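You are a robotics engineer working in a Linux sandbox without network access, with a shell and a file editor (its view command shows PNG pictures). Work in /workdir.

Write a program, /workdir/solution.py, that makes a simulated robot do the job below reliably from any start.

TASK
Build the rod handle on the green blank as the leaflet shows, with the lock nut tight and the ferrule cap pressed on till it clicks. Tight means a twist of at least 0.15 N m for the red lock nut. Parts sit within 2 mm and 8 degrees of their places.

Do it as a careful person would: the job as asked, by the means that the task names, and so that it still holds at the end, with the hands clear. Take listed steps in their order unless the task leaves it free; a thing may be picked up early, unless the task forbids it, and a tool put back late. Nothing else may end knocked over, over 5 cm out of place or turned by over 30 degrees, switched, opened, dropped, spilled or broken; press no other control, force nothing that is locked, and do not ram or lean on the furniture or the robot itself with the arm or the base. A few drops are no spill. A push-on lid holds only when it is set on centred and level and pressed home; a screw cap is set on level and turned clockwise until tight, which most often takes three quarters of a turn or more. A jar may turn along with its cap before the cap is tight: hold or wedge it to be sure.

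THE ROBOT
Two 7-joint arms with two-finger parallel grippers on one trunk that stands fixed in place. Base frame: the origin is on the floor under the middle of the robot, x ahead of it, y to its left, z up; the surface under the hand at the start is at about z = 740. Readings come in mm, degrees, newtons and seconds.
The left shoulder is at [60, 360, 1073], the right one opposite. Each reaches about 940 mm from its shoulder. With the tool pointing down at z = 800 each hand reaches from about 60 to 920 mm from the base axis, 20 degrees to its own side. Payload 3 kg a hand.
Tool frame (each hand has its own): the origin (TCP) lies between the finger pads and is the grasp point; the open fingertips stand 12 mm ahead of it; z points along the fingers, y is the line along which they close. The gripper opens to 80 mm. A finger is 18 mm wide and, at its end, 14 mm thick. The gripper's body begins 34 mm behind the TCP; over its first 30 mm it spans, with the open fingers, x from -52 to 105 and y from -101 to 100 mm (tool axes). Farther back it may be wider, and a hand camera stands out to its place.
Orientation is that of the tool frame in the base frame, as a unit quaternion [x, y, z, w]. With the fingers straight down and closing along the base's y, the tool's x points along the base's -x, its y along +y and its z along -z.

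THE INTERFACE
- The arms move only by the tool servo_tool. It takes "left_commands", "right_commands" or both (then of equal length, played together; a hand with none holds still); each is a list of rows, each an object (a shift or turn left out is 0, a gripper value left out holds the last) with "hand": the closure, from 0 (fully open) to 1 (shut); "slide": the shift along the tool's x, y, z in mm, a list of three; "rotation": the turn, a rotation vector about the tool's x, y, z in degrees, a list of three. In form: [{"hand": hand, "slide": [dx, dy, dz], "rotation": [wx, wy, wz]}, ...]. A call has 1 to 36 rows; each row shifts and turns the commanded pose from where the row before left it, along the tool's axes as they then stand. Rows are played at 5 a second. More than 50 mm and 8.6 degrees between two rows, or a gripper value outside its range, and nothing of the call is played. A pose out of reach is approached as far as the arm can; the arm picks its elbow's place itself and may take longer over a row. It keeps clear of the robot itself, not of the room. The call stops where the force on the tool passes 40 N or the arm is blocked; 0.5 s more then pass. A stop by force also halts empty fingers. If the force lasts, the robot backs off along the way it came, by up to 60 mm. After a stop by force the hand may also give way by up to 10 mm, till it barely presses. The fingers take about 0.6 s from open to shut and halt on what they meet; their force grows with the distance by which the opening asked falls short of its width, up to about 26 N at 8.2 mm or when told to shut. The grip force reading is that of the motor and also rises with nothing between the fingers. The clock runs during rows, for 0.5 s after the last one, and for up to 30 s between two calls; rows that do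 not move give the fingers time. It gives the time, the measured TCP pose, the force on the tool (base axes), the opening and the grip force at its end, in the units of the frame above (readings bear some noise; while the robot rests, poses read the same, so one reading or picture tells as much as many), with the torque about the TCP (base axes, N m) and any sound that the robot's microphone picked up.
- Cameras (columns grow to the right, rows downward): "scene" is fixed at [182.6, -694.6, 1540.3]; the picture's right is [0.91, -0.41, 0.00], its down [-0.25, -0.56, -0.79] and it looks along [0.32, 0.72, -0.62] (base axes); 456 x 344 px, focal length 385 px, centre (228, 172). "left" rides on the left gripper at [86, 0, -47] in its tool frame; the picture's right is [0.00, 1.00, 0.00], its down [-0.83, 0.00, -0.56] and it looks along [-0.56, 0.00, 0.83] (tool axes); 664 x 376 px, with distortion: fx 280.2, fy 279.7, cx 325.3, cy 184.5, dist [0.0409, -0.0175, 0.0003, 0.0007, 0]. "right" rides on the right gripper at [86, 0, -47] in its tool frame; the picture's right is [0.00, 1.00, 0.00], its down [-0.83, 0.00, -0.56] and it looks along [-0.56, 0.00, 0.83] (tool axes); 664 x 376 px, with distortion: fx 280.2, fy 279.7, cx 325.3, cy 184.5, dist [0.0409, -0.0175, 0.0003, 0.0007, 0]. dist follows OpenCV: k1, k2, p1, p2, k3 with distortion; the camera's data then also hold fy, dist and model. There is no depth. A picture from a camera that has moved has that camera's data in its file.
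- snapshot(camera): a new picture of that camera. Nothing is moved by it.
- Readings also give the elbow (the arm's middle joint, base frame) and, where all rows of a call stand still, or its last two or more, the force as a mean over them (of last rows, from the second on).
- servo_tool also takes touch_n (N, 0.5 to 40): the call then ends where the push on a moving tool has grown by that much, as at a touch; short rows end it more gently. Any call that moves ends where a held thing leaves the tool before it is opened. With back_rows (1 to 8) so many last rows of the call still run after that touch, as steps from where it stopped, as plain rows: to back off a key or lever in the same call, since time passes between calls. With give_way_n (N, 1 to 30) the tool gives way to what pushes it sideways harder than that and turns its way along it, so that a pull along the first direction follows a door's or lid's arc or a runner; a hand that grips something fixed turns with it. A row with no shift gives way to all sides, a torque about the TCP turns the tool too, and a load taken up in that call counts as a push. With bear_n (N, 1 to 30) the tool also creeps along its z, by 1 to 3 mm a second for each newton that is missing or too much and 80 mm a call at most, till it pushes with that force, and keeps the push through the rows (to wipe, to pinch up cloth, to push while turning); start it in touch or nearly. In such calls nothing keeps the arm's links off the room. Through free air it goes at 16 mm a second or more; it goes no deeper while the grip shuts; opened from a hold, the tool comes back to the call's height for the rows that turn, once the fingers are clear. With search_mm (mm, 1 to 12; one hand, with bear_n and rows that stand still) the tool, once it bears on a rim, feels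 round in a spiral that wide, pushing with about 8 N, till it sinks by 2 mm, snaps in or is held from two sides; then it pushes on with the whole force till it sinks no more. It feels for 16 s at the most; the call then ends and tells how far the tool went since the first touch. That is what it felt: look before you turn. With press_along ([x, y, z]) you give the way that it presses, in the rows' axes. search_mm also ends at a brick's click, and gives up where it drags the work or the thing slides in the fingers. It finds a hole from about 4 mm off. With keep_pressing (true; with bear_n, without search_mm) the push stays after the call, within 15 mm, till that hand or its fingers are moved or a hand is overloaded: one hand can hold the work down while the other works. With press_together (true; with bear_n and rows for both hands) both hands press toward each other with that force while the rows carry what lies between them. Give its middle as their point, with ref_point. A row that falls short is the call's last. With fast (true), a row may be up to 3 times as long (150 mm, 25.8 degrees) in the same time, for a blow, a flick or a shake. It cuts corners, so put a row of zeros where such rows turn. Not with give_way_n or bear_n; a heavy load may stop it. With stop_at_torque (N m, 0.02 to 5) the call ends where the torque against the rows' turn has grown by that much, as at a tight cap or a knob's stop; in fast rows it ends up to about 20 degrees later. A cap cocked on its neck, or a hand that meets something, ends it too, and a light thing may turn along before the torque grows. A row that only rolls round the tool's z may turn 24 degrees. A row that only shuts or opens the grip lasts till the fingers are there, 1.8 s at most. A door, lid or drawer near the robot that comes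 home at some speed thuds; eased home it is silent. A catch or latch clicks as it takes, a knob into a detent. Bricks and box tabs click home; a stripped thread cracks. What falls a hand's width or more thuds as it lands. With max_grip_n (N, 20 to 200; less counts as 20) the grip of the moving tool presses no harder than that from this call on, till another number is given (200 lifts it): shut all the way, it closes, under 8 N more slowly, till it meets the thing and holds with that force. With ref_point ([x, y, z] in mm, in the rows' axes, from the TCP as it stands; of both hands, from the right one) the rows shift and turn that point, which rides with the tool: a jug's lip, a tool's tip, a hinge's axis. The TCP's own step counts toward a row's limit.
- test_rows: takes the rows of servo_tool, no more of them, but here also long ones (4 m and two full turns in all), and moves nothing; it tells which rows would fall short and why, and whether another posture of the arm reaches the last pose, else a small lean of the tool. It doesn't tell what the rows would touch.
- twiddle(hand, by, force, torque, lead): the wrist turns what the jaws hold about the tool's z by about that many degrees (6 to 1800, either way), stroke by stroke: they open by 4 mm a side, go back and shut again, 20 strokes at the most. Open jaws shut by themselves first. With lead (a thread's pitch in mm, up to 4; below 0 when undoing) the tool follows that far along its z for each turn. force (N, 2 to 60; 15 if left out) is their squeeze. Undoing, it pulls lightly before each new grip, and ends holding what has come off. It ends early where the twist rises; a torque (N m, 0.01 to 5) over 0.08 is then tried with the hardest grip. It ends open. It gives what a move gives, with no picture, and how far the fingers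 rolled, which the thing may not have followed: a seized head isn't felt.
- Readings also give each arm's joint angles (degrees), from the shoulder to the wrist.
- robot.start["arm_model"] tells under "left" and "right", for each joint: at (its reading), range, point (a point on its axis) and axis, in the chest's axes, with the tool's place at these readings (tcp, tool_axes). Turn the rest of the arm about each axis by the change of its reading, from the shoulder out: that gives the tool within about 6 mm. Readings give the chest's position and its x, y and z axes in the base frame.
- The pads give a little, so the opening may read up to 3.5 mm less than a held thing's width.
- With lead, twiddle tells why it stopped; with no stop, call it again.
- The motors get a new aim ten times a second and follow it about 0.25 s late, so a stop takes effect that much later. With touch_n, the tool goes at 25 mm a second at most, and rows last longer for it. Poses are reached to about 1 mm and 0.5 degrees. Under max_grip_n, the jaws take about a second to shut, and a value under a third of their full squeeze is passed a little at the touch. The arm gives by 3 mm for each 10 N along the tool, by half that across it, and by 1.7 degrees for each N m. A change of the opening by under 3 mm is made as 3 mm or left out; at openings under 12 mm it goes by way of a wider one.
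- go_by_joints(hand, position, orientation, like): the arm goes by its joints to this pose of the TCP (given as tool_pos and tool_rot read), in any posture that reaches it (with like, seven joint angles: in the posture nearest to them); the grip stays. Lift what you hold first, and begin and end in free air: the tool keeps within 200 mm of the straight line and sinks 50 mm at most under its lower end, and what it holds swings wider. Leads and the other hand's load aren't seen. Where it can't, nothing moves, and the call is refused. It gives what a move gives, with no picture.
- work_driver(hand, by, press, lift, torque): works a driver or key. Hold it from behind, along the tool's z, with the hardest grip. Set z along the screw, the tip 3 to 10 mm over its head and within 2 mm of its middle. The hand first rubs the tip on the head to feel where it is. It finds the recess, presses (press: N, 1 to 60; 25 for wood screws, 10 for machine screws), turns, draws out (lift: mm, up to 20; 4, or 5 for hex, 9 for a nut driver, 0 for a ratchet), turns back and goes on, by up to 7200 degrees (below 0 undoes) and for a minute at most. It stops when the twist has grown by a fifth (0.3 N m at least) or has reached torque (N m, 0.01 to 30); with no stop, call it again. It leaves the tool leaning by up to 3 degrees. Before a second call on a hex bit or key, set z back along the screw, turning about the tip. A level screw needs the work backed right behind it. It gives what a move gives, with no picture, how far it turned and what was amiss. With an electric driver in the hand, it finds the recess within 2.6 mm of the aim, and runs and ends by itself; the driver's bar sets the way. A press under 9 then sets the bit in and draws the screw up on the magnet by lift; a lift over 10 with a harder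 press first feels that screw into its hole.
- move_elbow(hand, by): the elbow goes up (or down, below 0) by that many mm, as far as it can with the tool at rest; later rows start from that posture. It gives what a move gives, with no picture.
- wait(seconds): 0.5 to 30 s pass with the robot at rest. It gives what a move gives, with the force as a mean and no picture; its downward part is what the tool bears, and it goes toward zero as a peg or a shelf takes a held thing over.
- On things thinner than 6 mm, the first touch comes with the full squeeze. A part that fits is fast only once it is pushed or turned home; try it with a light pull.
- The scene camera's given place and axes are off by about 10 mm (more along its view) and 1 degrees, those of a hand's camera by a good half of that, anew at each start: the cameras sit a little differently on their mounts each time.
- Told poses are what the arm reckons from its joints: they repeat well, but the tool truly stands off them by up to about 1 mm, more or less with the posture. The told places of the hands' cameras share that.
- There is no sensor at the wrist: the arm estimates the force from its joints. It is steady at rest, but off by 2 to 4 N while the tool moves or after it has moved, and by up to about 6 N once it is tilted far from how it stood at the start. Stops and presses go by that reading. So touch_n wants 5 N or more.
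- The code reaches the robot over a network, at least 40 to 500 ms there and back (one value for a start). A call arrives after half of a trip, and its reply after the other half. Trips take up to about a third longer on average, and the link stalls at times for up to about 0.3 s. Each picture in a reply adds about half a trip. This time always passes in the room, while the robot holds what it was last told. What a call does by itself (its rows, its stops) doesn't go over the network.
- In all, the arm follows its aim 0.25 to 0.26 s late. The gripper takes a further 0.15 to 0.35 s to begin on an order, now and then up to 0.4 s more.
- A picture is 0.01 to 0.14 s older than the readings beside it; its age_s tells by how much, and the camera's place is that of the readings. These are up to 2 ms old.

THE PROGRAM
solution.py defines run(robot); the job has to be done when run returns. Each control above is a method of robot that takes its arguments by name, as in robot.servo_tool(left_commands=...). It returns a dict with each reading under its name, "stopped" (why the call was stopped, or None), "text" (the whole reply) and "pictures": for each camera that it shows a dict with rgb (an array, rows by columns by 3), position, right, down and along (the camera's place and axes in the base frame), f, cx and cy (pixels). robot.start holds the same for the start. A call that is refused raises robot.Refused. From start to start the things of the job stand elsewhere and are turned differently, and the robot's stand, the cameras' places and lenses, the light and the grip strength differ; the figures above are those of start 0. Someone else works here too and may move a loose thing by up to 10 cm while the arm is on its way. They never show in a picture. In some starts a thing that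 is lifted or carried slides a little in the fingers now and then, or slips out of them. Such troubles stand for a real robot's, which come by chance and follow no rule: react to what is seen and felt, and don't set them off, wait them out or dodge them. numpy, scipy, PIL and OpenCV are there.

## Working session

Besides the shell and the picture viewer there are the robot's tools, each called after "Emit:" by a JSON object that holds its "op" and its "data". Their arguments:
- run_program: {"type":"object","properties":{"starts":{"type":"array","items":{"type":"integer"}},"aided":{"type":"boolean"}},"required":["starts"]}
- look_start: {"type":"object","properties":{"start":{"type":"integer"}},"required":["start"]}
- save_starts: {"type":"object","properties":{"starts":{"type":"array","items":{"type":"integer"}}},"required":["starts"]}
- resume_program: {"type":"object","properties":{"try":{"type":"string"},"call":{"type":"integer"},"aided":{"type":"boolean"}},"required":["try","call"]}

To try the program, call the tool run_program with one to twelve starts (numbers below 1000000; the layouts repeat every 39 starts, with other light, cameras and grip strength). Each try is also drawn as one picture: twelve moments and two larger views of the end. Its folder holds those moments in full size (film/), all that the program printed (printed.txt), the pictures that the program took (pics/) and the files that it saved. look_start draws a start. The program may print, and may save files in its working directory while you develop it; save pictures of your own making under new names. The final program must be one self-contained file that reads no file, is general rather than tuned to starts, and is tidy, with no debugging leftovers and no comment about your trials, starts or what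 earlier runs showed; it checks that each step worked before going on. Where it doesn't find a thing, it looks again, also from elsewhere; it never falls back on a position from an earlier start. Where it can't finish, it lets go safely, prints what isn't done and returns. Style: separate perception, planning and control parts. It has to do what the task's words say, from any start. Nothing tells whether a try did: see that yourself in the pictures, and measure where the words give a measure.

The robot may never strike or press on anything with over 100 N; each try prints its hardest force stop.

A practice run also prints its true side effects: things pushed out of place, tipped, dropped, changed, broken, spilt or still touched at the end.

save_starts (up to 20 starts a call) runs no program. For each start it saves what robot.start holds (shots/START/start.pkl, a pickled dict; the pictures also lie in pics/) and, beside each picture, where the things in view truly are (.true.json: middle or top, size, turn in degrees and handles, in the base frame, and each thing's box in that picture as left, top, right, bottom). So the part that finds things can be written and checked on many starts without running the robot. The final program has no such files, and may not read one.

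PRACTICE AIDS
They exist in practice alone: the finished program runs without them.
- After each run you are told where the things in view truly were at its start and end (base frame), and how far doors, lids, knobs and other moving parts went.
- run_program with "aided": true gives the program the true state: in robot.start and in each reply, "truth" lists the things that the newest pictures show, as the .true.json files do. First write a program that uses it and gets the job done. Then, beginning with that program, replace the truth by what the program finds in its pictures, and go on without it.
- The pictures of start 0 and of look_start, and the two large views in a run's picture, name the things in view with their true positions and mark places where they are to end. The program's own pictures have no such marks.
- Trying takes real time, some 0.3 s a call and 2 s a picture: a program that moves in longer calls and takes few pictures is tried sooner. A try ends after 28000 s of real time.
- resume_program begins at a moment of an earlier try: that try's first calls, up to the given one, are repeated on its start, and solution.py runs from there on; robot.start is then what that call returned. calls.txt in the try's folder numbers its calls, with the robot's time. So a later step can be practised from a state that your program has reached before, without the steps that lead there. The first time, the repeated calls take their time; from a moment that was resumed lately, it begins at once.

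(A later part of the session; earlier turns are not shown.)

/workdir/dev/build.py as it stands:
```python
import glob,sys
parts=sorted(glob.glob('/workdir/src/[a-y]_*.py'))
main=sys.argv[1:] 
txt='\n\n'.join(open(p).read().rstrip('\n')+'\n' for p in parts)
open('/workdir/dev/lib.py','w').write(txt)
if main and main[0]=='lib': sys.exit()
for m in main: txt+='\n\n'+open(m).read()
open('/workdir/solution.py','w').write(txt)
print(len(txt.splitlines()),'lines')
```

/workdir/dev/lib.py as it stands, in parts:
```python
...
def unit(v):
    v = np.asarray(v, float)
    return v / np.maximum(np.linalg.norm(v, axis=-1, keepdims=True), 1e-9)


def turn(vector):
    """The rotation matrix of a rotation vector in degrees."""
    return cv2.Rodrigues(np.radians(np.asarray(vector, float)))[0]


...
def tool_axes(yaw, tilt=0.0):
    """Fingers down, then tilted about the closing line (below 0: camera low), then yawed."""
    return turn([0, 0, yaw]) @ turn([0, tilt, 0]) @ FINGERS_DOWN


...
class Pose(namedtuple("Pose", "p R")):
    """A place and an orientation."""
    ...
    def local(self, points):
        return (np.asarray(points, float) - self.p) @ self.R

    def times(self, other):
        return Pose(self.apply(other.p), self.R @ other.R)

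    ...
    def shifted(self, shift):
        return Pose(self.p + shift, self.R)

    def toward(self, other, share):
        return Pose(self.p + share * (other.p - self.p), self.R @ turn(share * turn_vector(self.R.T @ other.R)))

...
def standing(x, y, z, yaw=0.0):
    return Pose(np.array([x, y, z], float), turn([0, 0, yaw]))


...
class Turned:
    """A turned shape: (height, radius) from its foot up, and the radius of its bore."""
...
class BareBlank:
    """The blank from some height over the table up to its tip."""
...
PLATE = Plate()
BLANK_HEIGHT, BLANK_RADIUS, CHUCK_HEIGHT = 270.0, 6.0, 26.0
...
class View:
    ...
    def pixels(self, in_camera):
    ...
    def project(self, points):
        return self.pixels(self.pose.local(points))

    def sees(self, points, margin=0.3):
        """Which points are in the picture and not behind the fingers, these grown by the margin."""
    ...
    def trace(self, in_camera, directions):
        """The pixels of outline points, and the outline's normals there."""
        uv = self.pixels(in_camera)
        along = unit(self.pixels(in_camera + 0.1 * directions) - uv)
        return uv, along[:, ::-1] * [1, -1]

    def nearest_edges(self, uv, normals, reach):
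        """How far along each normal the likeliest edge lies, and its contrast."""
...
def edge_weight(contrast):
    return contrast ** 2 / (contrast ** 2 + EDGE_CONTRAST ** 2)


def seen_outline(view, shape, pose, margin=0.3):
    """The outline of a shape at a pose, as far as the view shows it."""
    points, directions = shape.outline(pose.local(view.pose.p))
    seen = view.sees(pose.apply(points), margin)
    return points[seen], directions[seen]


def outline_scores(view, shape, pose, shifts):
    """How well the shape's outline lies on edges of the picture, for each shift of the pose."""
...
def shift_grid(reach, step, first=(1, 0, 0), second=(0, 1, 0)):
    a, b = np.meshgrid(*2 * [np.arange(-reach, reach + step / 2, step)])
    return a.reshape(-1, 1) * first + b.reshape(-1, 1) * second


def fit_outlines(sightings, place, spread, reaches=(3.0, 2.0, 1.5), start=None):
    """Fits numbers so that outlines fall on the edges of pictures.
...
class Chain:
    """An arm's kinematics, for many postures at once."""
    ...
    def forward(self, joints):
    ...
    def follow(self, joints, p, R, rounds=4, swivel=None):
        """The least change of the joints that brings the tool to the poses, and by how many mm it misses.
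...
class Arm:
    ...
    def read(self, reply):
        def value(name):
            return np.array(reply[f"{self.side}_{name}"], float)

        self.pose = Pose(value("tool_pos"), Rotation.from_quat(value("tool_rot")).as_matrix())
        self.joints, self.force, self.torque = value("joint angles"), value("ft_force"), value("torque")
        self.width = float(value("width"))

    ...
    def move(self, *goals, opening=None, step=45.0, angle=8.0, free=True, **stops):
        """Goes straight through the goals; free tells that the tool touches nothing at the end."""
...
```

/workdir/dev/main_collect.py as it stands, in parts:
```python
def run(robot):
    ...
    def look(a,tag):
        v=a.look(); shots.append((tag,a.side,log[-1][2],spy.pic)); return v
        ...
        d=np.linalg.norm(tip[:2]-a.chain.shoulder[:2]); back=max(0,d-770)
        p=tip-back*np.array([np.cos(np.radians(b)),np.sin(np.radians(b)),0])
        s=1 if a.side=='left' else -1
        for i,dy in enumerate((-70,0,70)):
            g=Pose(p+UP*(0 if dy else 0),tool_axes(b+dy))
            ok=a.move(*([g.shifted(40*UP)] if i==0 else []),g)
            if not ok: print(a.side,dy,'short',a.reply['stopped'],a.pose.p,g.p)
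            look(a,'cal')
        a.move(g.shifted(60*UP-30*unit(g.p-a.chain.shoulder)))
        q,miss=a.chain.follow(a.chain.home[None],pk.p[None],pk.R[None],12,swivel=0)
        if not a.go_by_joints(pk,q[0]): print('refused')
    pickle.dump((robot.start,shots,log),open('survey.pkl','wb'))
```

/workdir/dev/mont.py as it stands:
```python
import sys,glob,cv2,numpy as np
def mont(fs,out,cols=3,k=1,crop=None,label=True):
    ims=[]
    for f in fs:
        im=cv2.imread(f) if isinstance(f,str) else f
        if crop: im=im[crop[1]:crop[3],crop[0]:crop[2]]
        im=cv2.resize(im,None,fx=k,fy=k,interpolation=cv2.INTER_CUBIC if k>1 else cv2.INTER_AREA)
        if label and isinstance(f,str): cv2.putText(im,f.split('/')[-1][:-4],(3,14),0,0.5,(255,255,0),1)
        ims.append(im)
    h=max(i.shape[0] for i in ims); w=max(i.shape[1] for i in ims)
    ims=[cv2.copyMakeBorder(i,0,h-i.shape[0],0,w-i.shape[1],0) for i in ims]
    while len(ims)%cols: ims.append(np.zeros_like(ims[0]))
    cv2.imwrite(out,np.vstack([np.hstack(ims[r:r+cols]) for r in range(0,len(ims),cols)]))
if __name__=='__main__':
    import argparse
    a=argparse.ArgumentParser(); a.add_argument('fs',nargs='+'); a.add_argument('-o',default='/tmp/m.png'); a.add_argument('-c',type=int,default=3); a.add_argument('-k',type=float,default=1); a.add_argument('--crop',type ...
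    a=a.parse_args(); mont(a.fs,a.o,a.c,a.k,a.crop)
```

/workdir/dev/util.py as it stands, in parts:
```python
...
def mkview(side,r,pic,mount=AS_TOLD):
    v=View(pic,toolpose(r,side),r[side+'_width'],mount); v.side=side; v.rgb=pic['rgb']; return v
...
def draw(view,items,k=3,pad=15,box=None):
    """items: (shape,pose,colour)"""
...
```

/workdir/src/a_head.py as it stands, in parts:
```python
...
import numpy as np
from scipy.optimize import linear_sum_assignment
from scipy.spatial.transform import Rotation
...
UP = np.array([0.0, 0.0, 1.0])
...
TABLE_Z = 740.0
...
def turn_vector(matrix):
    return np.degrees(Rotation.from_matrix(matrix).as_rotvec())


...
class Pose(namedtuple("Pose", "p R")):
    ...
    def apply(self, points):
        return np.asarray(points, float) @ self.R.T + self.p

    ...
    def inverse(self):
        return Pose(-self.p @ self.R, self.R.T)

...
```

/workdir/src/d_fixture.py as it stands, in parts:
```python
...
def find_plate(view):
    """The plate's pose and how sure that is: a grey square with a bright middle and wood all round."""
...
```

```bash
cd /workdir; cat > /tmp/t2.py <<'E'
from util import *
for s in range(2):
    st,shots,log=pickle.load(open(f'/workdir/runs/013_start{s}/survey.pkl','rb'))
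    chest=Pose(np.array(st['chest position'],float),np.array(st['chest axes'],float).T)
    for side in('left','right'):
        ch=Chain(st['arm_model'][side],chest); prev=st
        for n,k,r in log:
            q0=np.array(prev[side+'_joint angles']); q1=np.array(r[side+'_joint angles'])
            if side+'_commands' in k:
                f=ch.forward(q0[None]); P=Pose(f.p[0],f.R[0]); q=q0[None]
                for row in k[side+'_commands']:
                    G=P.times(Pose(np.array(row['slide']),turn(row['rotation'])))
                    for sh in(0.5,1): g=P.toward(G,sh); q,m=ch.follow(q,g.p[None],g.R[None],3)
                    P=G
                f=ch.forward(q1[None])
                print(s,side,'moved',(q1-q0).round(),'err',(q1-q[0]).round(1),'fk',(f.p[0]-r[side+'_tool_pos']).round(1),'dt',round(r['time_s']-prev['time_s'],1),len(k[side+'_commands']))
            elif k.get('hand')==side: print('   gbj',q1-k['like'],np.array(r[side+'_tool_pos'])-k['position'],round(r['time_s']-prev['time_s'],1))
            prev=r
print(log[-1][2]['text'][:400])
E
dev/py /tmp/t2.py
```

```text
0 left moved [  2. -10.   2.  29.   8.   1.   1.] err [-0.1 -0.1  0.  -0.   0.1 -0.1  0.1] fk [0.1 0.  0.5] dt 2.3 5
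0 left moved [ -2.  53.  -2. -78.  -5.  25.  -2.] err [-0.1 -0.2  0.2  0.5 -0.1 -0.2  0. ] fk [0.5 0.7 0.3] dt 2.8 6
0 left moved [-13. -82. -11.  99.  -7. -38. -22.] err [-0.2  0.6  0.  -0.3  0.1 -0.2 -0.2] fk [ 0.4  0.3 -0.2] dt 4.6 9
0 left moved [ 26.  52.  15. -45.   1.  -8. -61.] err [-0.6 -0.5  0.9  0.6 -0.6 -0.3  0.2] fk [0.2 0.4 0.1] dt 4.1 14
0 left moved [ 6. -0. -7.  0.  3.  0. 69.] err [-0.7 -0.1  0.7  0.2  0.1 -0.1  0.2] fk [-0.3  0.3 -0.8] dt 2.5 9
0 left moved [ 6.  0. -7. -0.  2.  0. 68.] err [-0.7  0.1  0.8 -0.3 -0.2  0.2  0.1] fk [0.5 0.4 0.1] dt 2.4 9
0 left moved [ 0. -8.  0.  2. -1.  6.  0.] err [-0.3 -0.1  0.3  0.   0.   0.  -0.2] fk [-0.1  0.3 -0.1] dt 1.0 2
   gbj [ 0.58  0.14 -0.51 -0.03 -0.15 -0.11  0.35] [ 0.9  0.  -0.2] 3.4
0 right moved [ 6.  8.  7.  9.  7.  4. 10.] err [ 0.  -0.2  0.   0.1 -0.  -0.1  0.2] fk [0.  0.6 0.4] dt 2.3 5
0 right moved [  1.  53.  -3. -78.  -8.  25.  -1.] err [ 0.1  0.  -0.2  0.3  0.1 -0.2 -0.1] fk [0.2 0.4 0.2] dt 2.8 6
0 right moved [-15. -82. -12.  99.  -2. -38. -25.] err [ 0.2  0.5 -0.3 -0.3 -0.1 -0.  -0.2] fk [ 0.1 -0.  -0. ] dt 4.6 9
0 right moved [ 21.  60.  29. -54.  -8.  -3.  85.] err [ 0.9 -0.4 -1.3  0.   0.9  0.1 -0.9] fk [0.7 0.1 0.2] dt 3.9 13
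0 right moved [ -9.   2.  11.  -0.  -6.   1. -66.] err [-0.6  0.1  0.9  0.1 -0.5  0.3  0.6] fk [ 0.6 -0.1  0.7] dt 2.4 9
0 right moved [ -7.   3.  10.   0.  -6.   1. -67.] err [ 0.7 -0.7 -1.1  0.6  0.8 -0.9 -0.7] fk [-0.4  0.2 -0.3] dt 2.5 9
0 right moved [-4. -9.  3.  2.  6.  4. -2.] err [ 0.1 -0.3 -0.5  0.3  0.3 -0.6 -0. ] fk [ 0.  -0.2  0.2] dt 1.0 2
   gbj [ 0.5   0.12 -0.42 -0.02 -0.23  0.09  0.09] [ 0.1 -0.1 -0.3] 3.1
1 left moved [ 2.  0.  2. 11.  7. 10.  2.] err [-0.1  0.   0.  -0.1  0.   0.2  0.2] fk [-0.4 -0.2 -0. ] dt 1.7 4
1 left moved [ -1.  54.  -3. -79.  -6.  26.  -2.] err [ 0.1  0.7  0.  -1.6 -0.1  0.9  0.1] fk [0.  0.9 0.3] dt 4.2 6
1 left moved [-14. -84. -12. 101.  -5. -40. -23.] err [-0.1 -0.1 -0.1  0.5  0.3 -0.6 -0.6] fk [-0.4 -0.2 -0.4] dt 5.9 9
1 left moved [ 39.  84.  24. -94. -10.  12. -58.] err [-0.2  0.6  0.3 -0.8 -0.2  0.3  0.1] fk [0.5 0.6 0. ] dt 5.1 16
1 left moved [ 5. -1. -9.  0.  7. -1. 67.] err [-0.1 -0.2  0.2  0.3 -0.  -0.2 -0.4] fk [-1.  -0.5 -0.7] dt 4.0 9
1 left moved [  5.  -0. -10.   0.   7.  -0.  68.] err [ 0.1 -0.2 -0.1  0.3 -0.2 -0.4  0.4] fk [-0.1 -0.1  0.8] dt 3.3 9
1 left moved [ 0. -9.  0.  7. -0.  3. -0.] err [-0.1  0.1  0.2 -0.  -0.2  0.1 -0.1] fk [-0.7 -0.1 -0.2] dt 1.9 2
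   gbj [ 0.39 -0.24 -0.49  0.21 -0.05 -0.17  0.17] [-0.3  0.4  0.3] 3.6
1 right moved [ 3.  9.  2. -5.  6. 17.  4.] err [ 0.  -0.2  0.1  0.1 -0.  -0.1  0.2] fk [-0.  -0.  -0.1] dt 1.7 4
1 right moved [  0.  53.  -3. -78.  -7.  26.  -1.] err [ 0.1  0.2 -0.2 -0.3  0.1  0.1  0. ] fk [-0.1 -0.  -0.4] dt 4.2 6
1 right moved [-15. -82. -12.  99.  -3. -38. -24.] err [ 0.1  0.5 -0.3 -0.3  0.1 -0.1 -0.2] fk [ 0.2 -0.1 -0.3] dt 5.9 9
1 right moved [  6.  43.  23. -31.   0. -11.  80.] err [ 0.5 -0.2 -0.5  0.3  0.2 -0.1 -0.2] fk [ 0.2 -0.5 -0.1] dt 3.6 9
1 right moved [ -4.   0.   4.  -0.  -1.   0. -70.] err [ 0.7  0.1 -0.6 -0.2 -0.   0.1 -0.2] fk [0.4 0.2 0.5] dt 3.3 9
1 right moved [ -4.   0.   4.   0.  -1.   0. -69.] err [ 0.7 -0.1 -0.7  0.1 -0.1  0.1  0.1] fk [-0.  -0.   0.1] dt 3.3 9
1 right moved [-1. -9. -0.  1.  4.  7. -3.] err [ 0.3 -0.1 -0.3  0.1 -0.  -0.2  0.2] fk [0.5 1.  0.2] dt 2.1 2
   gbj [ 0.33 -0.05 -0.49  0.04 -0.01 -0.08  0.01] [-0.3 -0.4 -0.3] 2.4
time_s: 44.4
left_tool_pos: [420.2, 430.1, 1130.2]
left_tool_rot: [-0.001, 1.0, -0.002, 0.002]
left_ft_force: [1.1, -2.1, 0.5]
left_torque: [0.17, 0.09, 0.21]
left_width: 80.0
left_grasp_force: 0.1
left_joint angles: [-10.1, -34.7, -0.9, 143.1, -0.3, 71.5, -10.5]
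left_elbow: [-50.9, 342.0, 1380.1]
right_tool_pos: [419.7, -430.4, 1129.7]
right_tool_rot: [0.001, 1.0, 0.002, 0.001]
right_ft_force: [2
```

```bash
cd /workdir; cat >> src/d_fixture.py <<'E'


def calibrate(views, plate):
    """The camera's offset from its told place, the blank's foot, and how well the views agree with both.

    The views show the plate and the bare blank from several sides.
    """
    def mount(numbers):
        return Pose(numbers[:3], turn(numbers[3:6]))

    def foot(numbers):
        return Pose(plate.p * [1, 1, 0] + [numbers[6], numbers[7], TABLE_Z], plate.R @ turn([0, 0, numbers[8]]))

    def place(numbers, view):
        return view.told.times(mount(numbers)).inverse().times(foot(numbers))

    def adopt(numbers):
        for view in views:
            view.pose = view.told.times(mount(numbers))

    spread = np.array([5, 5, 5, 0.7, 0.7, 0.7, 10, 10, 2.0])
    shapes = (PLATE, BareBlank(CHUCK_HEIGHT + 10))
    adopt(np.zeros(9))
    marks = []
    for view in views:
        for shape, point, reach in ((PLATE, PLATE.height * UP, 20), (BareBlank(150.0), BLANK_HEIGHT * UP, 18)):
            start = foot(np.zeros(9))
            if view.sees(start.apply(point)):
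                shifts = shift_grid(reach, 1.0 if shape is PLATE else 0.6)
                scores = outline_scores(view, shape, start, shifts)
                marks.append((view, point, view.project(start.apply(point) + shifts[scores.argmax()])))
    numbers = least_squares(lambda n: np.concatenate([v.pixels(place(n, v).apply(point)) - uv for v, point, uv in marks]
                                                     + [n / spread]), np.zeros(9), loss="soft_l1").x
    sightings = [(view, shape) for view in views for shape in shapes]
    for reaches in ((5.0, 3.0), (2.0, 1.5)):
        adopt(numbers)
        numbers, support = fit_outlines(sightings, place, spread, reaches, start=numbers)
    adopt(numbers)
    return mount(numbers), foot(numbers), support
E
sed -i 's/from scipy.optimize import linear_sum_assignment/from scipy.optimize import least_squares, linear_sum_assignment/' src/a_head.py
python3 dev/build.py lib; cat > /tmp/t3.py <<'E'
from util import *
ims=[]
for s in range(2):
    st,shots,log=pickle.load(open(f'/workdir/runs/013_start{s}/survey.pkl','rb'))
    plate,_=max((find_plate(mkview(side,r,pic)) for tag,side,r,pic in shots if tag=='survey'),key=lambda a:a[1])
    for sd in('left','right'):
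        for tags in (('cal',),('cal','survey')):
            views=[mkview(side,r,pic) for tag,side,r,pic in shots if side==sd and tag in tags]
            t=time.time(); m,f,sup=calibrate(views,plate); print(s,sd,m.p,turn_vector(m.R),f.p,turn_vector(f.R)[2].round(2),sup,round(time.time()-t,1))
        if sd=='left' or s==0: ims+=[draw(v,[(PLATE,f,(0,0,255)),(BareBlank(36),f,(255,0,255))],k=2) for v in views[1:]]
mont(ims,'/tmp/m.png',4,label=False)
E
dev/py /tmp/t3.py
```

```text
0 left [ 4.2  -9.08 -0.69] [-1.1   0.14 -0.08] [615.49  19.41 740.  ] -0.4 [0.49 0.59 0.48 0.61 0.68 0.62] 0.3
0 left [ 3.21 -7.03  2.77] [-0.57  0.4  -0.37] [615.14  19.58 740.  ] -0.12 [0.73 0.64 0.67 0.5  0.61 0.48 0.6  0.48 0.64 0.53] 0.4
0 right [-8.48 -3.81 -2.57] [-0.72 -0.    0.21] [614.84  19.08 740.  ] -0.34 [0.34 0.66 0.69 0.7  0.76 0.78] 0.3
0 right [-8.4  -2.53  1.13] [-0.45  0.08 -0.02] [614.68  19.44 740.  ] -0.16 [0.67 0.39 0.64 0.63 0.52 0.56 0.65 0.58 0.59 0.7 ] 0.4
1 left [ 2.53 -6.53 -1.83] [-0.35 -0.09 -0.33] [ 615.33 -180.57  740.  ] -0.36 [0.67 0.61 0.68 0.54 0.7  0.68] 0.3
1 left [ 1.56 -5.17  0.49] [ 0.01  0.26 -0.59] [ 615.4  -180.44  740.  ] -0.18 [0.76 0.79 0.73 0.74 0.66 0.56 0.67 0.47 0.59 0.63] 0.3
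1 right [ 1.88 -6.94 -1.41] [-0.31  0.37  0.16] [ 615.31 -181.15  740.  ] 0.5 [0.56 0.59 0.73 0.69 0.65 0.77] 0.3
1 right [ 3.11 -5.66  0.88] [ 0.01 -0.07  0.72] [ 615.45 -180.97  740.  ] -0.09 [0.83 0.66 0.64 0.4  0.67 0.56 0.74 0.63 0.61 0.73] 0.4
```

View /tmp/m.png

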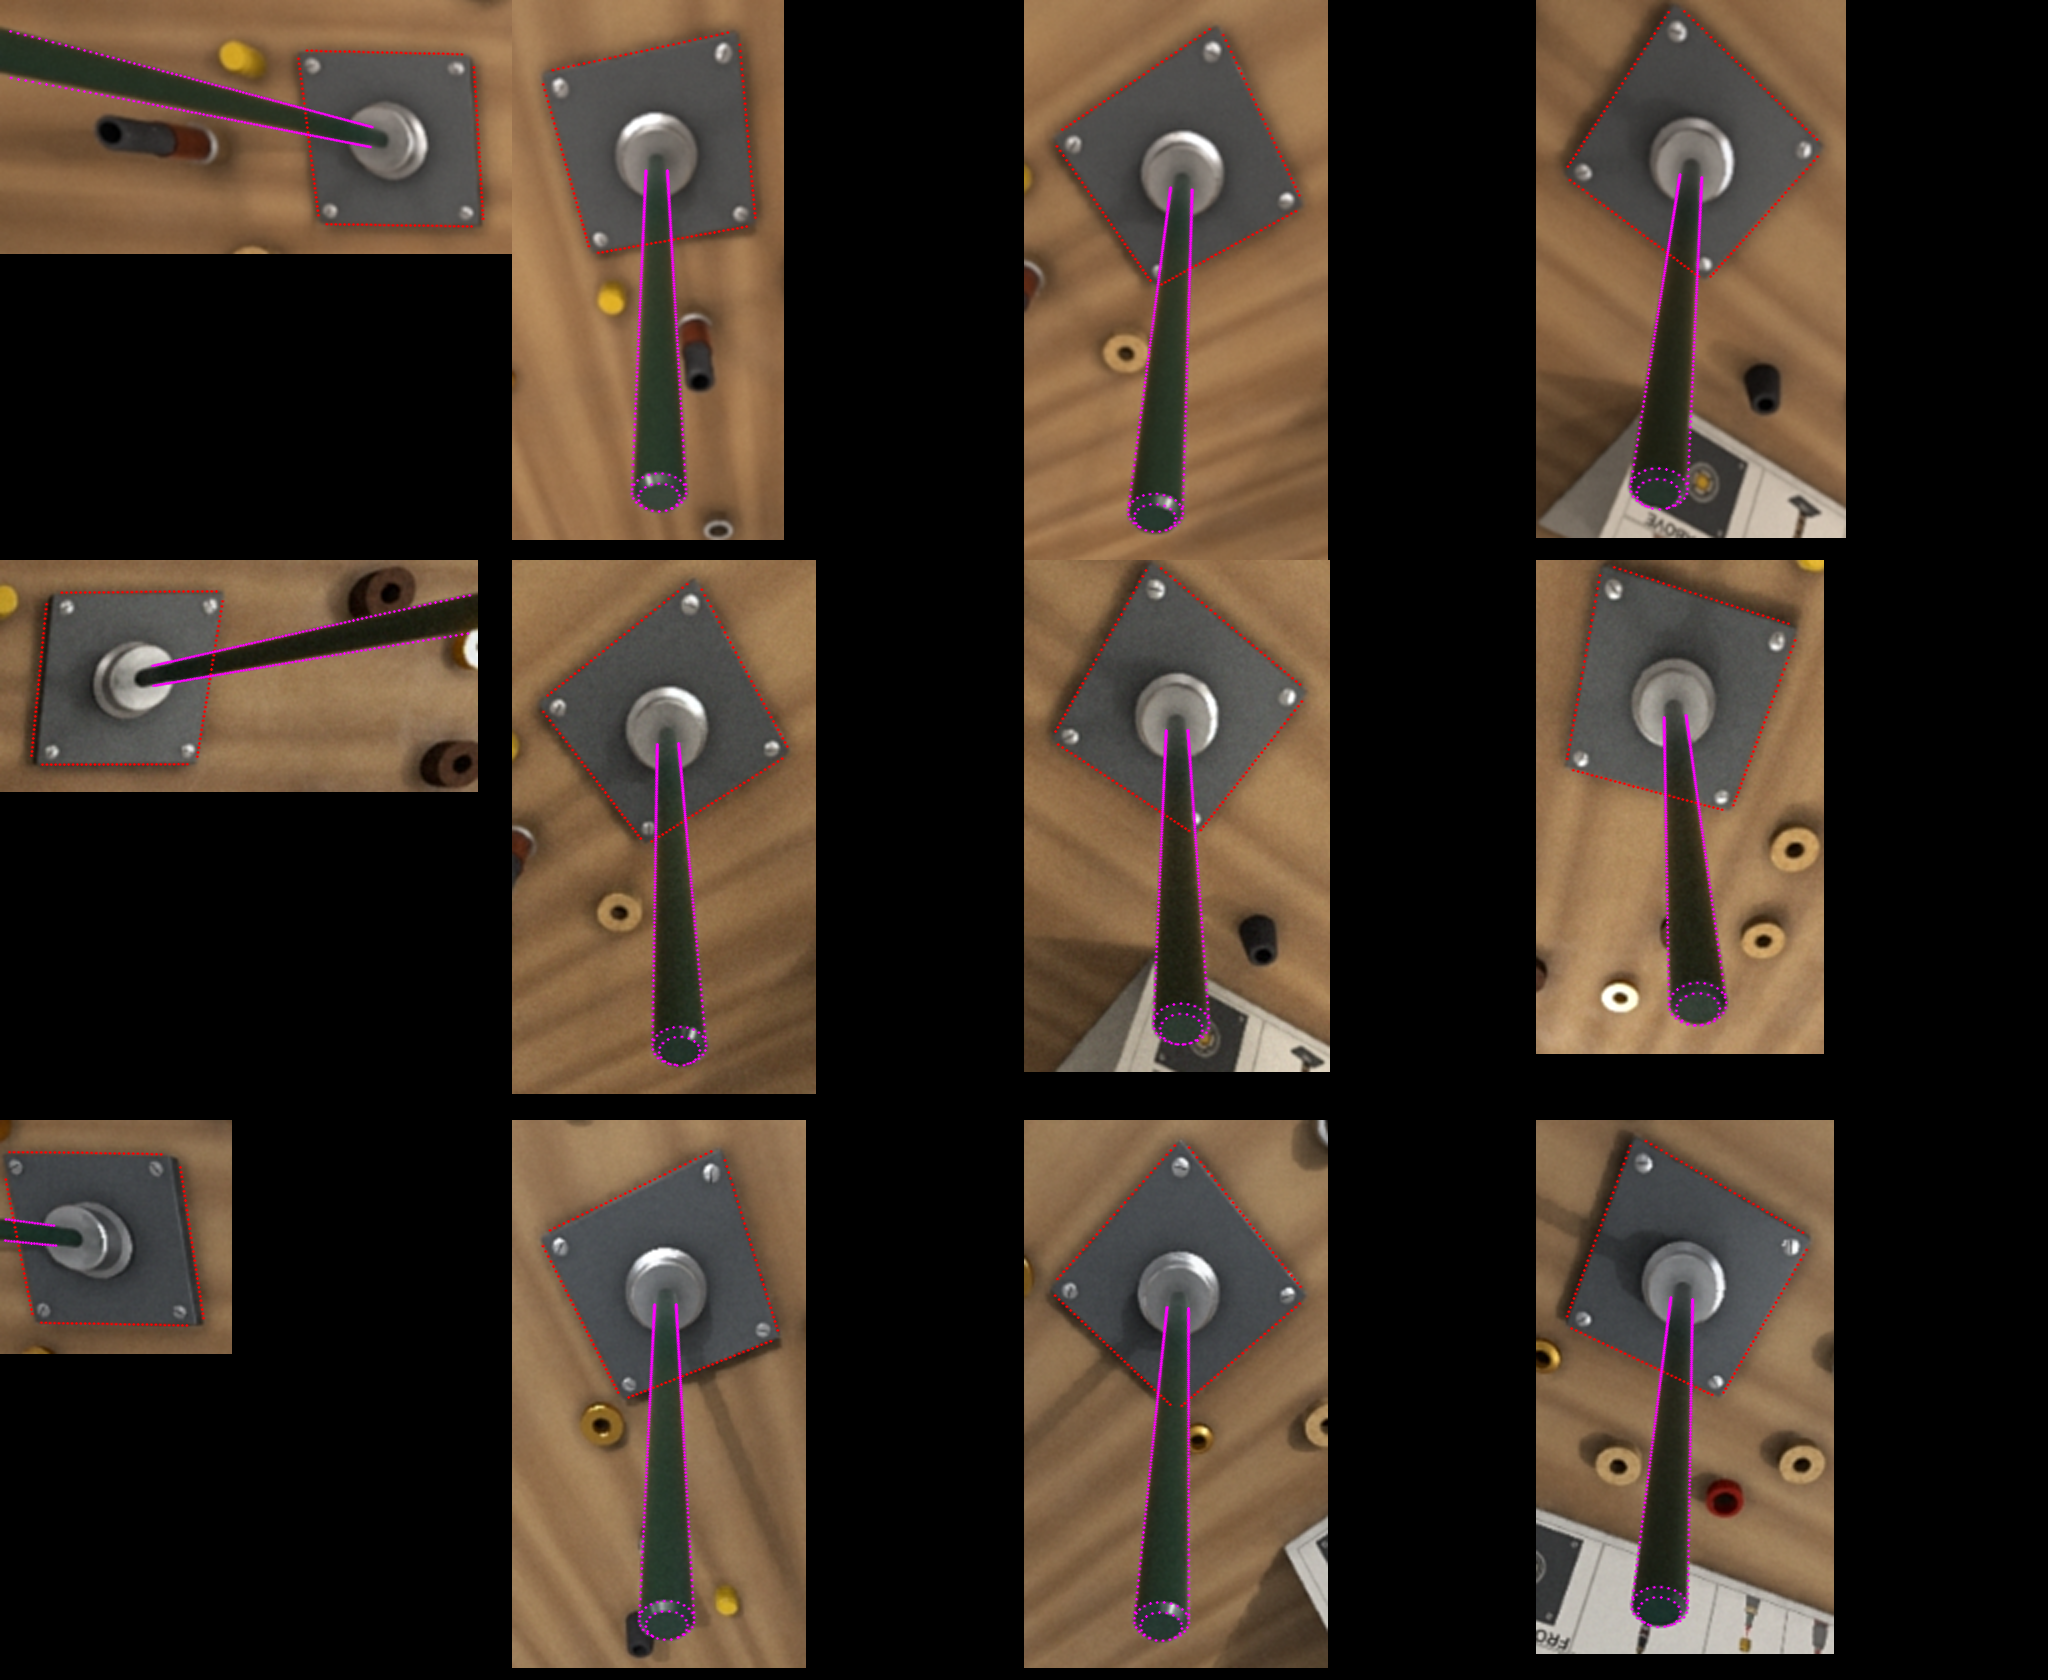

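```bash
cd /workdir && python3 - <<'E'
s=open('dev/main_collect.py').read()
s=s.replace("""        a.move(g.shifted(60*UP-30*unit(g.p-a.chain.shoulder)))
""","""        u=np.array([np.cos(np.radians(b)),np.sin(np.radians(b)),0])
        for gg,o in ((Pose(p+100*UP-70*u,tool_axes(b)),50),(Pose(p-110*u,tool_axes(b,25)),30),(Pose(p+10*UP-20*u,tool_axes(b,-25)@turn([0,0,-80])),15),(Pose(p-20*UP-20*u,tool_axes(b,-8)),32)):
            if not a.move(gg,opening=o): print(a.side,'short',a.reply['stopped'],a.pose.p,gg.p)
            a.move(a.aim); look(a,'extra')
        a.move(gg.shifted(80*UP-50*u),opening=80)
""")
open('dev/main_collect.py','w').write(s)
E
python3 dev/build.py dev/main_collect.py
```

```text
618 lines
```

Emit:
{"op": "run_program", "data": {"starts": [2,3,4,5,8,11], "aided": true}}

```text
start 2: the program ran to its end; ended at 64 s after 47 calls; force stops 0; side effects: none; picture: runs/014_start2/film.png
truly, at the start (base frame, mm): rubber butt ring middle [726.0, -124.0, 749.0], turned 87.0 degrees; pale cork ring middle [651.0, 68.0, 746.0], turned -142.0 degrees; dark cork ring middle [748.0, 101.0, 746.0], turned -13.0 degrees; pale cork ring middle [567.0, -65.0, 746.0], turned 37.0 degrees; pale cork ring middle [768.0, 179.0, 746.0], turned 51.0 degrees; dark cork ring middle [591.0, 77.0, 746.0], turned 164.0 degrees; pale cork ring middle [569.0, 157.0, 746.0], turned 160.0 degrees; gold trim ring middle [793.0, -87.0, 744.0], turned -90.0 degrees; reel seat middle [665.0, -166.0, 777.0], turned -30.0 degrees; sliding hood middle [671.0, 136.0, 747.0], turned 98.0 degrees; tapered fore grip middle [613.0, -146.0, 757.0], turned 110.0 degrees; winding check middle [565.0, -163.0, 744.0], turned -1.0 degrees; red lock nut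 middle [487.0, 26.0, 746.0], turned -180.0 degrees; yellow ferrule cap middle [588.0, -378.0, 749.0], turned 167.0 degrees
truly, at the end (base frame, mm): rubber butt ring middle [726.0, -124.0, 749.0], turned 87.0 degrees; pale cork ring middle [651.0, 68.0, 746.0], turned -142.0 degrees; dark cork ring middle [748.0, 101.0, 746.0], turned -13.0 degrees; pale cork ring middle [567.0, -65.0, 746.0], turned 37.0 degrees; pale cork ring middle [768.0, 179.0, 746.0], turned 51.0 degrees; dark cork ring middle [591.0, 77.0, 746.0], turned 164.0 degrees; pale cork ring middle [569.0, 157.0, 746.0], turned 160.0 degrees; gold trim ring middle [793.0, -87.0, 744.0], turned -90.0 degrees; reel seat middle [665.0, -166.0, 777.0], turned -30.0 degrees; sliding hood middle [671.0, 136.0, 747.0], turned 98.0 degrees; tapered fore grip middle [613.0, -146.0, 757.0], turned 110.0 degrees; winding check middle [565.0, -163.0, 744.0], turned -1.0 degrees; red lock nut middle [487.0, 26.0, 746.0], turned -180.0 degrees; yellow ferrule cap middle [588.0, -378.0, 749.0], turned 167.0 degrees

start 3: the program ran to its end; ended at 73 s after 47 calls; force stops 0; side effects: none; picture: runs/014_start3/film.png
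truly, at the start (base frame, mm): rubber butt ring middle [722.0, 291.0, 749.0], turned -179.0 degrees; pale cork ring middle [842.0, 166.0, 746.0], turned -146.0 degrees; dark cork ring middle [733.0, 381.0, 746.0], turned 48.0 degrees; pale cork ring middle [752.0, -32.0, 746.0], turned -177.0 degrees; pale cork ring middle [767.0, 494.0, 746.0], turned -77.0 degrees; dark cork ring middle [647.0, 391.0, 746.0], turned 141.0 degrees; pale cork ring middle [658.0, 235.0, 746.0], turned -114.0 degrees; gold trim ring middle [514.0, 302.0, 744.0], turned -130.0 degrees; reel seat middle [664.0, 27.0, 777.0], turned -47.0 degrees; sliding hood middle [718.0, 238.0, 747.0], turned -25.0 degrees; tapered fore grip middle [497.0, 98.0, 757.0], turned -97.0 degrees; winding check middle [564.0, 73.0, 744.0], turned 168.0 degrees; red lock nut middle [602.0, -168.0, 746.0], turned 16.0 degrees; yellow ferrule cap middle [695.0, -154.0, 749.0], turned -116.0 degrees
truly, at the end (base frame, mm): rubber butt ring middle [722.0, 291.0, 749.0], turned -179.0 degrees; pale cork ring middle [842.0, 166.0, 746.0], turned -146.0 degrees; dark cork ring middle [733.0, 381.0, 746.0], turned 48.0 degrees; pale cork ring middle [752.0, -32.0, 746.0], turned -177.0 degrees; pale cork ring middle [767.0, 494.0, 746.0], turned -77.0 degrees; pale cork ring middle [658.0, 235.0, 746.0], turned -114.0 degrees; gold trim ring middle [514.0, 302.0, 744.0], turned -130.0 degrees; reel seat middle [664.0, 27.0, 777.0], turned -47.0 degrees; sliding hood middle [718.0, 238.0, 747.0], turned -25.0 degrees; tapered fore grip middle [497.0, 98.0, 757.0], turned -97.0 degrees; winding check middle [564.0, 73.0, 744.0], turned 168.0 degrees; red lock nut middle [602.0, -168.0, 746.0], turned 16.0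 degrees; yellow ferrule cap middle [695.0, -154.0, 749.0], turned -116.0 degrees

start 4: the program ran to its end; ended at 62 s after 47 calls; force stops 0; side effects: none; picture: runs/014_start4/film.png
truly, at the start (base frame, mm): rubber butt ring middle [820.0, -48.0, 749.0], turned 76.0 degrees; pale cork ring middle [550.0, -188.0, 746.0], turned -60.0 degrees; dark cork ring middle [624.0, 244.0, 746.0], turned 110.0 degrees; pale cork ring middle [615.0, -18.0, 746.0], turned 19.0 degrees; pale cork ring middle [789.0, 203.0, 746.0], turned -45.0 degrees; dark cork ring middle [646.0, 79.0, 746.0], turned 17.0 degrees; pale cork ring middle [582.0, 48.0, 746.0], turned -17.0 degrees; gold trim ring middle [744.0, 69.0, 744.0], turned -61.0 degrees; reel seat middle [752.0, -482.0, 777.0], turned 61.0 degrees; sliding hood middle [758.0, -196.0, 747.0], turned -31.0 degrees; tapered fore grip middle [840.0, -378.0, 757.0], turned -57.0 degrees; winding check middle [780.0, -298.0, 744.0], turned -135.0 degrees; red lock nut middle [549.0, -128.0, 746.0], turned 8.0 degrees; yellow ferrule cap middle [590.0, -362.0, 749.0], turned -126.0 degrees
truly, at the end (base frame, mm): rubber butt ring middle [820.0, -48.0, 749.0], turned 76.0 degrees; pale cork ring middle [550.0, -188.0, 746.0], turned -60.0 degrees; pale cork ring middle [615.0, -18.0, 746.0], turned 19.0 degrees; pale cork ring middle [789.0, 203.0, 746.0], turned -45.0 degrees; dark cork ring middle [646.0, 79.0, 746.0], turned 17.0 degrees; pale cork ring middle [582.0, 48.0, 746.0], turned -17.0 degrees; gold trim ring middle [744.0, 69.0, 744.0], turned -61.0 degrees; reel seat middle [752.0, -482.0, 777.0], turned 61.0 degrees; sliding hood middle [758.0, -196.0, 747.0],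 turned -31.0 degrees; tapered fore grip middle [840.0, -378.0, 757.0], turned -57.0 degrees; winding check middle [780.0, -298.0, 744.0], turned -135.0 degrees; red lock nut middle [549.0, -128.0, 746.0], turned 8.0 degrees; yellow ferrule cap middle [590.0, -362.0, 749.0], turned -126.0 degrees

start 5: the program ran to its end; ended at 71 s after 47 calls; force stops 0; side effects: none; picture: runs/014_start5/film.png
truly, at the start (base frame, mm): rubber butt ring middle [785.0, 94.0, 749.0], turned -78.0 degrees; pale cork ring middle [551.0, 448.0, 746.0], turned -62.0 degrees; dark cork ring middle [794.0, 290.0, 746.0], turned 112.0 degrees; pale cork ring middle [828.0, 20.0, 746.0], turned 157.0 degrees; pale cork ring middle [541.0, 6.0, 746.0], turned 38.0 degrees; dark cork ring middle [747.0, 182.0, 746.0], turned 102.0 degrees; pale cork ring middle [480.0, 192.0, 746.0], turned 51.0 degrees; gold trim ring middle [647.0, 278.0, 744.0], turned 68.0 degrees; reel seat middle [723.0, -107.0, 777.0], turned -76.0 degrees; sliding hood middle [750.0, 22.0, 747.0], turned 127.0 degrees; tapered fore grip middle [565.0, -128.0, 757.0], turned -13.0 degrees; winding check middle [652.0, -57.0, 744.0], turned 172.0 degrees; red lock nut middle [531.0, -57.0, 746.0], turned -40.0 degrees; yellow ferrule cap middle [768.0, -136.0, 749.0], turned 8.0 degrees
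truly, at the end (base frame, mm): rubber butt ring middle [785.0, 94.0, 749.0], turned -78.0 degrees; pale cork ring middle [551.0, 448.0, 746.0], turned -62.0 degrees; dark cork ring middle [794.0, 290.0, 746.0], turned 112.0 degrees; pale cork ring middle [828.0, 20.0, 746.0], turned 157.0 degrees; pale cork ring middle [541.0, 6.0, 746.0], turned 38.0 degrees; dark cork ring middle [747.0, 182.0, 746.0], turned 102.0 degrees; pale cork ring middle [480.0, 192.0, 746.0], turned 51.0 degrees; gold trim ring middle [647.0, 278.0, 744.0], turned 68.0 degrees; reel seat middle [723.0, -107.0, 777.0], turned -76.0 degrees; sliding hood middle [750.0, 22.0, 747.0], turned 127.0 degrees; tapered fore grip middle [565.0, -128.0, 757.0], turned -13.0 degrees; winding check middle [652.0, -57.0, 744.0], turned 172.0 degrees; red lock nut middle [531.0, -57.0, 746.0], turned -40.0 degrees; yellow ferrule cap middle [768.0, -136.0, 749.0], turned 8.0 degrees

start 8: the program ran to its end; ended at 62 s after 47 calls; force stops 0; side effects: none; picture: runs/014_start8/film.png
truly, at the start (base frame, mm): rubber butt ring middle [553.0, -37.0, 749.0], turned -141.0 degrees; pale cork ring middle [663.0, -40.0, 746.0], turned 151.0 degrees; dark cork ring middle [803.0, 65.0, 746.0], turned -79.0 degrees; pale cork ring middle [642.0, 220.0, 746.0], turned -92.0 degrees; pale cork ring middle [565.0, 362.0, 746.0], turned 124.0 degrees; dark cork ring middle [720.0, 294.0, 746.0], turned -24.0 degrees; pale cork ring middle [538.0, 127.0, 746.0], turned 91.0 degrees; gold trim ring middle [623.0, 352.0, 744.0], turned 96.0 degrees; reel seat middle [469.0, 111.0, 777.0], turned -129.0 degrees; sliding hood middle [611.0, -224.0, 747.0], turned -121.0 degrees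; tapered fore grip middle [804.0, -141.0, 757.0], turned 69.0 degrees; winding check middle [719.0, 126.0, 744.0], turned -83.0 degrees; red lock nut middle [482.0, 17.0, 746.0], turned -11.0 degrees; yellow ferrule cap middle [641.0, -275.0, 749.0], turned 132.0 degrees
truly, at the end (base frame, mm): rubber butt ring middle [553.0, -37.0, 749.0], turned -141.0 degrees; pale cork ring middle [663.0, -40.0, 746.0], turned 151.0 degrees; dark cork ring middle [803.0, 65.0, 746.0], turned -79.0 degrees; pale cork ring middle [642.0, 220.0, 746.0], turned -92.0 degrees; pale cork ring middle [565.0, 362.0, 746.0], turned 124.0 degrees; dark cork ring middle [720.0, 294.0, 746.0], turned -24.0 degrees; pale cork ring middle [538.0, 127.0, 746.0], turned 91.0 degrees; gold trim ring middle [623.0, 352.0, 744.0], turned 96.0 degrees; reel seat middle [469.0, 111.0, 777.0], turned -129.0 degrees; sliding hood middle [611.0, -224.0, 747.0], turned -121.0 degrees; tapered fore grip middle [804.0, -141.0, 757.0], turned 69.0 degrees; winding check middle [719.0, 126.0, 744.0], turned -83.0 degrees; red lock nut middle [482.0, 17.0, 746.0], turned -11.0 degrees; yellow ferrule cap middle [641.0, -275.0, 749.0], turned 132.0 degrees

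start 11: the program ran to its end; ended at 65 s after 47 calls; force stops 0; side effects: none; picture: runs/014_start11/film.png
truly, at the start (base frame, mm): rubber butt ring middle [390.0, -304.0, 749.0], turned -73.0 degrees; pale cork ring middle [714.0, 102.0, 746.0], turned -112.0 degrees; dark cork ring middle [769.0, -58.0, 746.0], turned -36.0 degrees; pale cork ring middle [628.0, -62.0, 746.0], turned -140.0 degrees; pale cork ring middle [519.0, -186.0, 746.0], turned 110.0 degrees; dark cork ring middle [753.0, 8.0, 746.0], turned 28.0 degrees; pale cork ring middle [792.0, -201.0, 746.0], turned 109.0 degrees; gold trim ring middle [528.0, -385.0, 744.0], turned 148.0 degrees; reel seat middle [513.0, -280.0, 777.0], turned 153.0 degrees; sliding hood middle [858.0, -237.0, 747.0], turned 21.0 degrees; tapered fore grip middle [636.0, -325.0, 757.0], turned 73.0 degrees; winding check middle [781.0, -559.0, 744.0], turned -24.0 degrees; red lock nut middle [708.0, -397.0, 746.0], turned 169.0 degrees; yellow ferrule cap middle [786.0, -253.0, 749.0], turned -79.0 degrees
truly, at the end (base frame, mm): rubber butt ring middle [390.0, -304.0, 749.0], turned -73.0 degrees; pale cork ring middle [714.0, 102.0, 746.0], turned -112.0 degrees; dark cork ring middle [769.0, -58.0, 746.0], turned -36.0 degrees; pale cork ring middle [628.0, -62.0, 746.0], turned -140.0 degrees; pale cork ring middle [519.0, -186.0, 746.0], turned 110.0 degrees; dark cork ring middle [753.0, 8.0, 746.0], turned 28.0 degrees; pale cork ring middle [792.0, -201.0, 746.0], turned 109.0 degrees; gold trim ring middle [528.0, -385.0, 744.0], turned 148.0 degrees; reel seat middle [513.0, -280.0, 777.0], turned 153.0 degrees; sliding hood middle [858.0, -237.0, 747.0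], turned 21.0 degrees; tapered fore grip middle [636.0, -325.0, 757.0], turned 73.0 degrees; winding check middle [781.0, -559.0, 744.0], turned -24.0 degrees; red lock nut middle [708.0, -397.0, 746.0], turned 169.0 degrees; yellow ferrule cap middle [786.0, -253.0, 749.0], turned -79.0 degrees
```

```bash
cd /workdir && cat > /tmp/t4.py <<'E'
from util import *
import lib
class P2(Plate):
    def __init__(s,h,z): s.half=h; s.height=z
class B2:
    def __init__(s,H,r,ch): s.H,s.r,s.ch=H,r,ch
    def outline(s,eye):
        L=s.H-36; rod=Turned(((0,s.r),(L-s.ch,s.r),(L,s.r-s.ch))); p,d=rod.outline(eye-36*UP,1.5); k=p[:,2]>1; return p[k]+36*UP,d[k]
def full(views,plate,m0,f0):
    # free: mount6, foot xyz, yaw, plate half, blank H, blank r
    n=np.r_[m0.p,turn_vector(m0.R),f0.p-[0,0,740],turn_vector(f0.R)[2],55,270,6]
    for it in range(3):
        marks=[]
        M=Pose(n[:3],turn(n[3:6])); F=standing(n[6],n[7],740+n[8],n[9])
        for v in views:
            v.pose=v.told.times(M)
            for k,sh in enumerate((P2(n[10],8),B2(n[11],n[12],1.5))):
                p,d=seen_outline(v,sh,F)
                if len(p)<8: continue
                uv,nn=v.trace(v.pose.local(F.apply(p)),d@F.R.T@v.pose.R); o,c=v.nearest_edges(uv,nn,1.5)
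                marks.append((v,k,p,uv+o[:,None]*nn,nn,np.sqrt(edge_weight(c))))
        n0=n.copy()
        def res(n):
            M=Pose(n[:3],turn(n[3:6])); F=standing(n[6],n[7],740+n[8],n[9]); out=[]
            for v,k,p,e,nn,w in marks:
                q=p*[n[10]/n0[10],n[10]/n0[10],1] if k==0 else p*[n[12]/n0[12],n[12]/n0[12],n[11]/n0[11]]
                out.append(w*((v.pixels(v.told.times(M).local(F.apply(q)))-e)*nn).sum(1))
            return np.concatenate(out)
        r=least_squares(res,n,loss='cauchy',f_scale=0.4); n=r.x
    return n,np.median(abs(r.fun))
D={}
for s in (2,3,4,5,8,11):
    st,shots,log=pickle.load(open(f'/workdir/runs/014_start{s}/survey.pkl','rb'))
    plate,_=max((find_plate(mkview(side,r,pic)) for tag,side,r,pic in shots if tag=='survey'),key=lambda a:a[1])
    for sd in('left','right'):
        views=[mkview(side,r,pic) for tag,side,r,pic in shots if side==sd]
        m,f,sup=calibrate(views,plate)
        n,md=full(views,plate,m,f); print(s,sd[0],n,round(md,2),'|',m.p,turn_vector(m.R)); D[s,sd]=n
pickle.dump(D,open('/tmp/fullcal.pkl','wb'))
E
dev/py /tmp/t4.py
```

```text
2 l [  1.6    1.    -7.85  -0.03   0.16   0.68 664.78 -29.31  -1.7   -0.18  55.23 272.28   5.48] 0.25 | [ 2.09 -1.34 -8.79] [-0.42  0.11  0.65]
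2 r [ -1.75   3.61  -7.71   0.54   0.15   0.29 665.01 -29.95   0.45   0.18  54.57 270.45   5.55] 0.27 | [-1.34  2.63 -9.16] [0.42 0.04 0.35]
3 l [ -0.01   4.98   2.82  -0.04   0.02   0.41 715.78 120.82  -0.43  -0.07  55.02 270.69   5.6 ] 0.26 | [0.03 4.58 2.35] [-0.11  0.02  0.37]
3 r [  1.03  -7.64 -11.14  -1.86   0.15   0.44 715.59 118.95   3.01   0.81  55.1  271.33   5.42] 0.24 | [  1.27 -11.31  -8.49] [-2.17  0.09  0.64]
4 l [   4.65   -0.27   -2.39   -0.2    -0.15   -0.08  664.58 -130.64   -1.21    0.03   55.01  272.21    5.52] 0.25 | [ 4.6  -1.95 -3.05] [-0.47 -0.17 -0.08]
4 r [  -2.51    2.98   -6.77    0.05   -0.82    0.09  664.32 -130.62    0.03    0.06   54.89  271.07    5.68] 0.23 | [-2.42  2.09 -6.91] [-0.09 -0.84  0.09]
5 l [ -4.18  -4.96   0.44   0.19   0.18   0.66 664.67  71.1    0.06  -0.01  54.72 270.5    5.62] 0.25 | [-4.28 -5.95 -0.73] [0.02 0.2  0.64]
5 r [  0.47  -6.55  -2.27   0.21   0.06  -0.03 664.59  71.37   0.25  -0.03  54.59 270.81   5.69] 0.23 | [ 0.67 -8.08 -3.18] [-0.06 -0.02 -0.02]
8 l [  0.77   2.19   6.32  -0.65   0.28   0.13 616.06  70.62  -1.19  -0.15  55.25 271.69   5.52] 0.21 | [0.46 1.25 5.12] [-0.84  0.34 -0.06]
8 r [ -4.01  -3.42   2.47  -0.29  -0.05   0.33 615.72  70.4    2.2   -0.28  54.09 268.97   5.72] 0.24 | [-3.68 -4.58  1.33] [-0.43 -0.15  0.42]
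11 l [   2.92   -2.57    1.55    0.12    0.54    0.25  664.46 -228.7    -0.2    -0.18   54.86  270.9     5.58] 0.18 | [ 2.82 -3.99  1.45] [-0.1   0.55  0.25]
11 r [   1.15   -8.83   -3.57   -0.2     0.12   -0.14  664.88 -229.21    0.47   -0.11   54.83  270.38    5.61] 0.27 | [  1.19 -10.7   -6.79] [-0.47  0.1  -0.12]
```

```bash
cd /workdir && cat > /tmp/t5.py <<'E'
from util import *
D=pickle.load(open('/tmp/fullcal.pkl','rb')); ims=[]
class Pads:
    def __init__(s,w): s.w=w
    def pts(s):
        P=[]
        for sd in(1,-1):
            for y in np.arange(0,14.1,1): P.append([9,sd*(s.w/2+y),12])
            for z in np.arange(-12,12,1): P+= [[9,sd*(s.w/2),z],[9,sd*(s.w/2+10),z]]
            for x in np.arange(-9,9,1): P+= [[x,sd*s.w/2,12]]
        return np.array(P,float)
for s,sd in ((2,'left'),(5,'right'),(11,'left')):
    st,shots,log=pickle.load(open(f'/workdir/runs/014_start{s}/survey.pkl','rb')); n=D[s,sd]
    vs=[mkview(side,r,pic,Pose(n[:3],turn(n[3:6]))) for tag,side,r,pic in shots if side==sd]
    for v in (vs[3],vs[8]):
        x0,x1=(110,250) if v.opening>70 else (200,440); y0=265;k=4
        im=cv2.resize(np.ascontiguousarray(v.rgb[y0:,x0:x1,::-1]),None,fx=k,fy=k,interpolation=cv2.INTER_CUBIC)
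        im=(255*(im/255.)**0.6).astype(np.uint8)
        for u in v.project(v.tool.apply(Pads(v.opening).pts())): cv2.circle(im,tuple(np.round(((u-[x0,y0]+0.5)*k-0.5)*16).astype(int)),16,(0,0,255),-1,cv2.LINE_AA,4)
        ims.append(im); print(v.opening)
cv2.imwrite('/tmp/m.png',np.vstack([np.hstack(ims[i:i+2]) for i in (0,2,4)]))
E
dev/py /tmp/t5.py
```

```text
79.9
31.8
79.6
31.6
79.7
31.7
```

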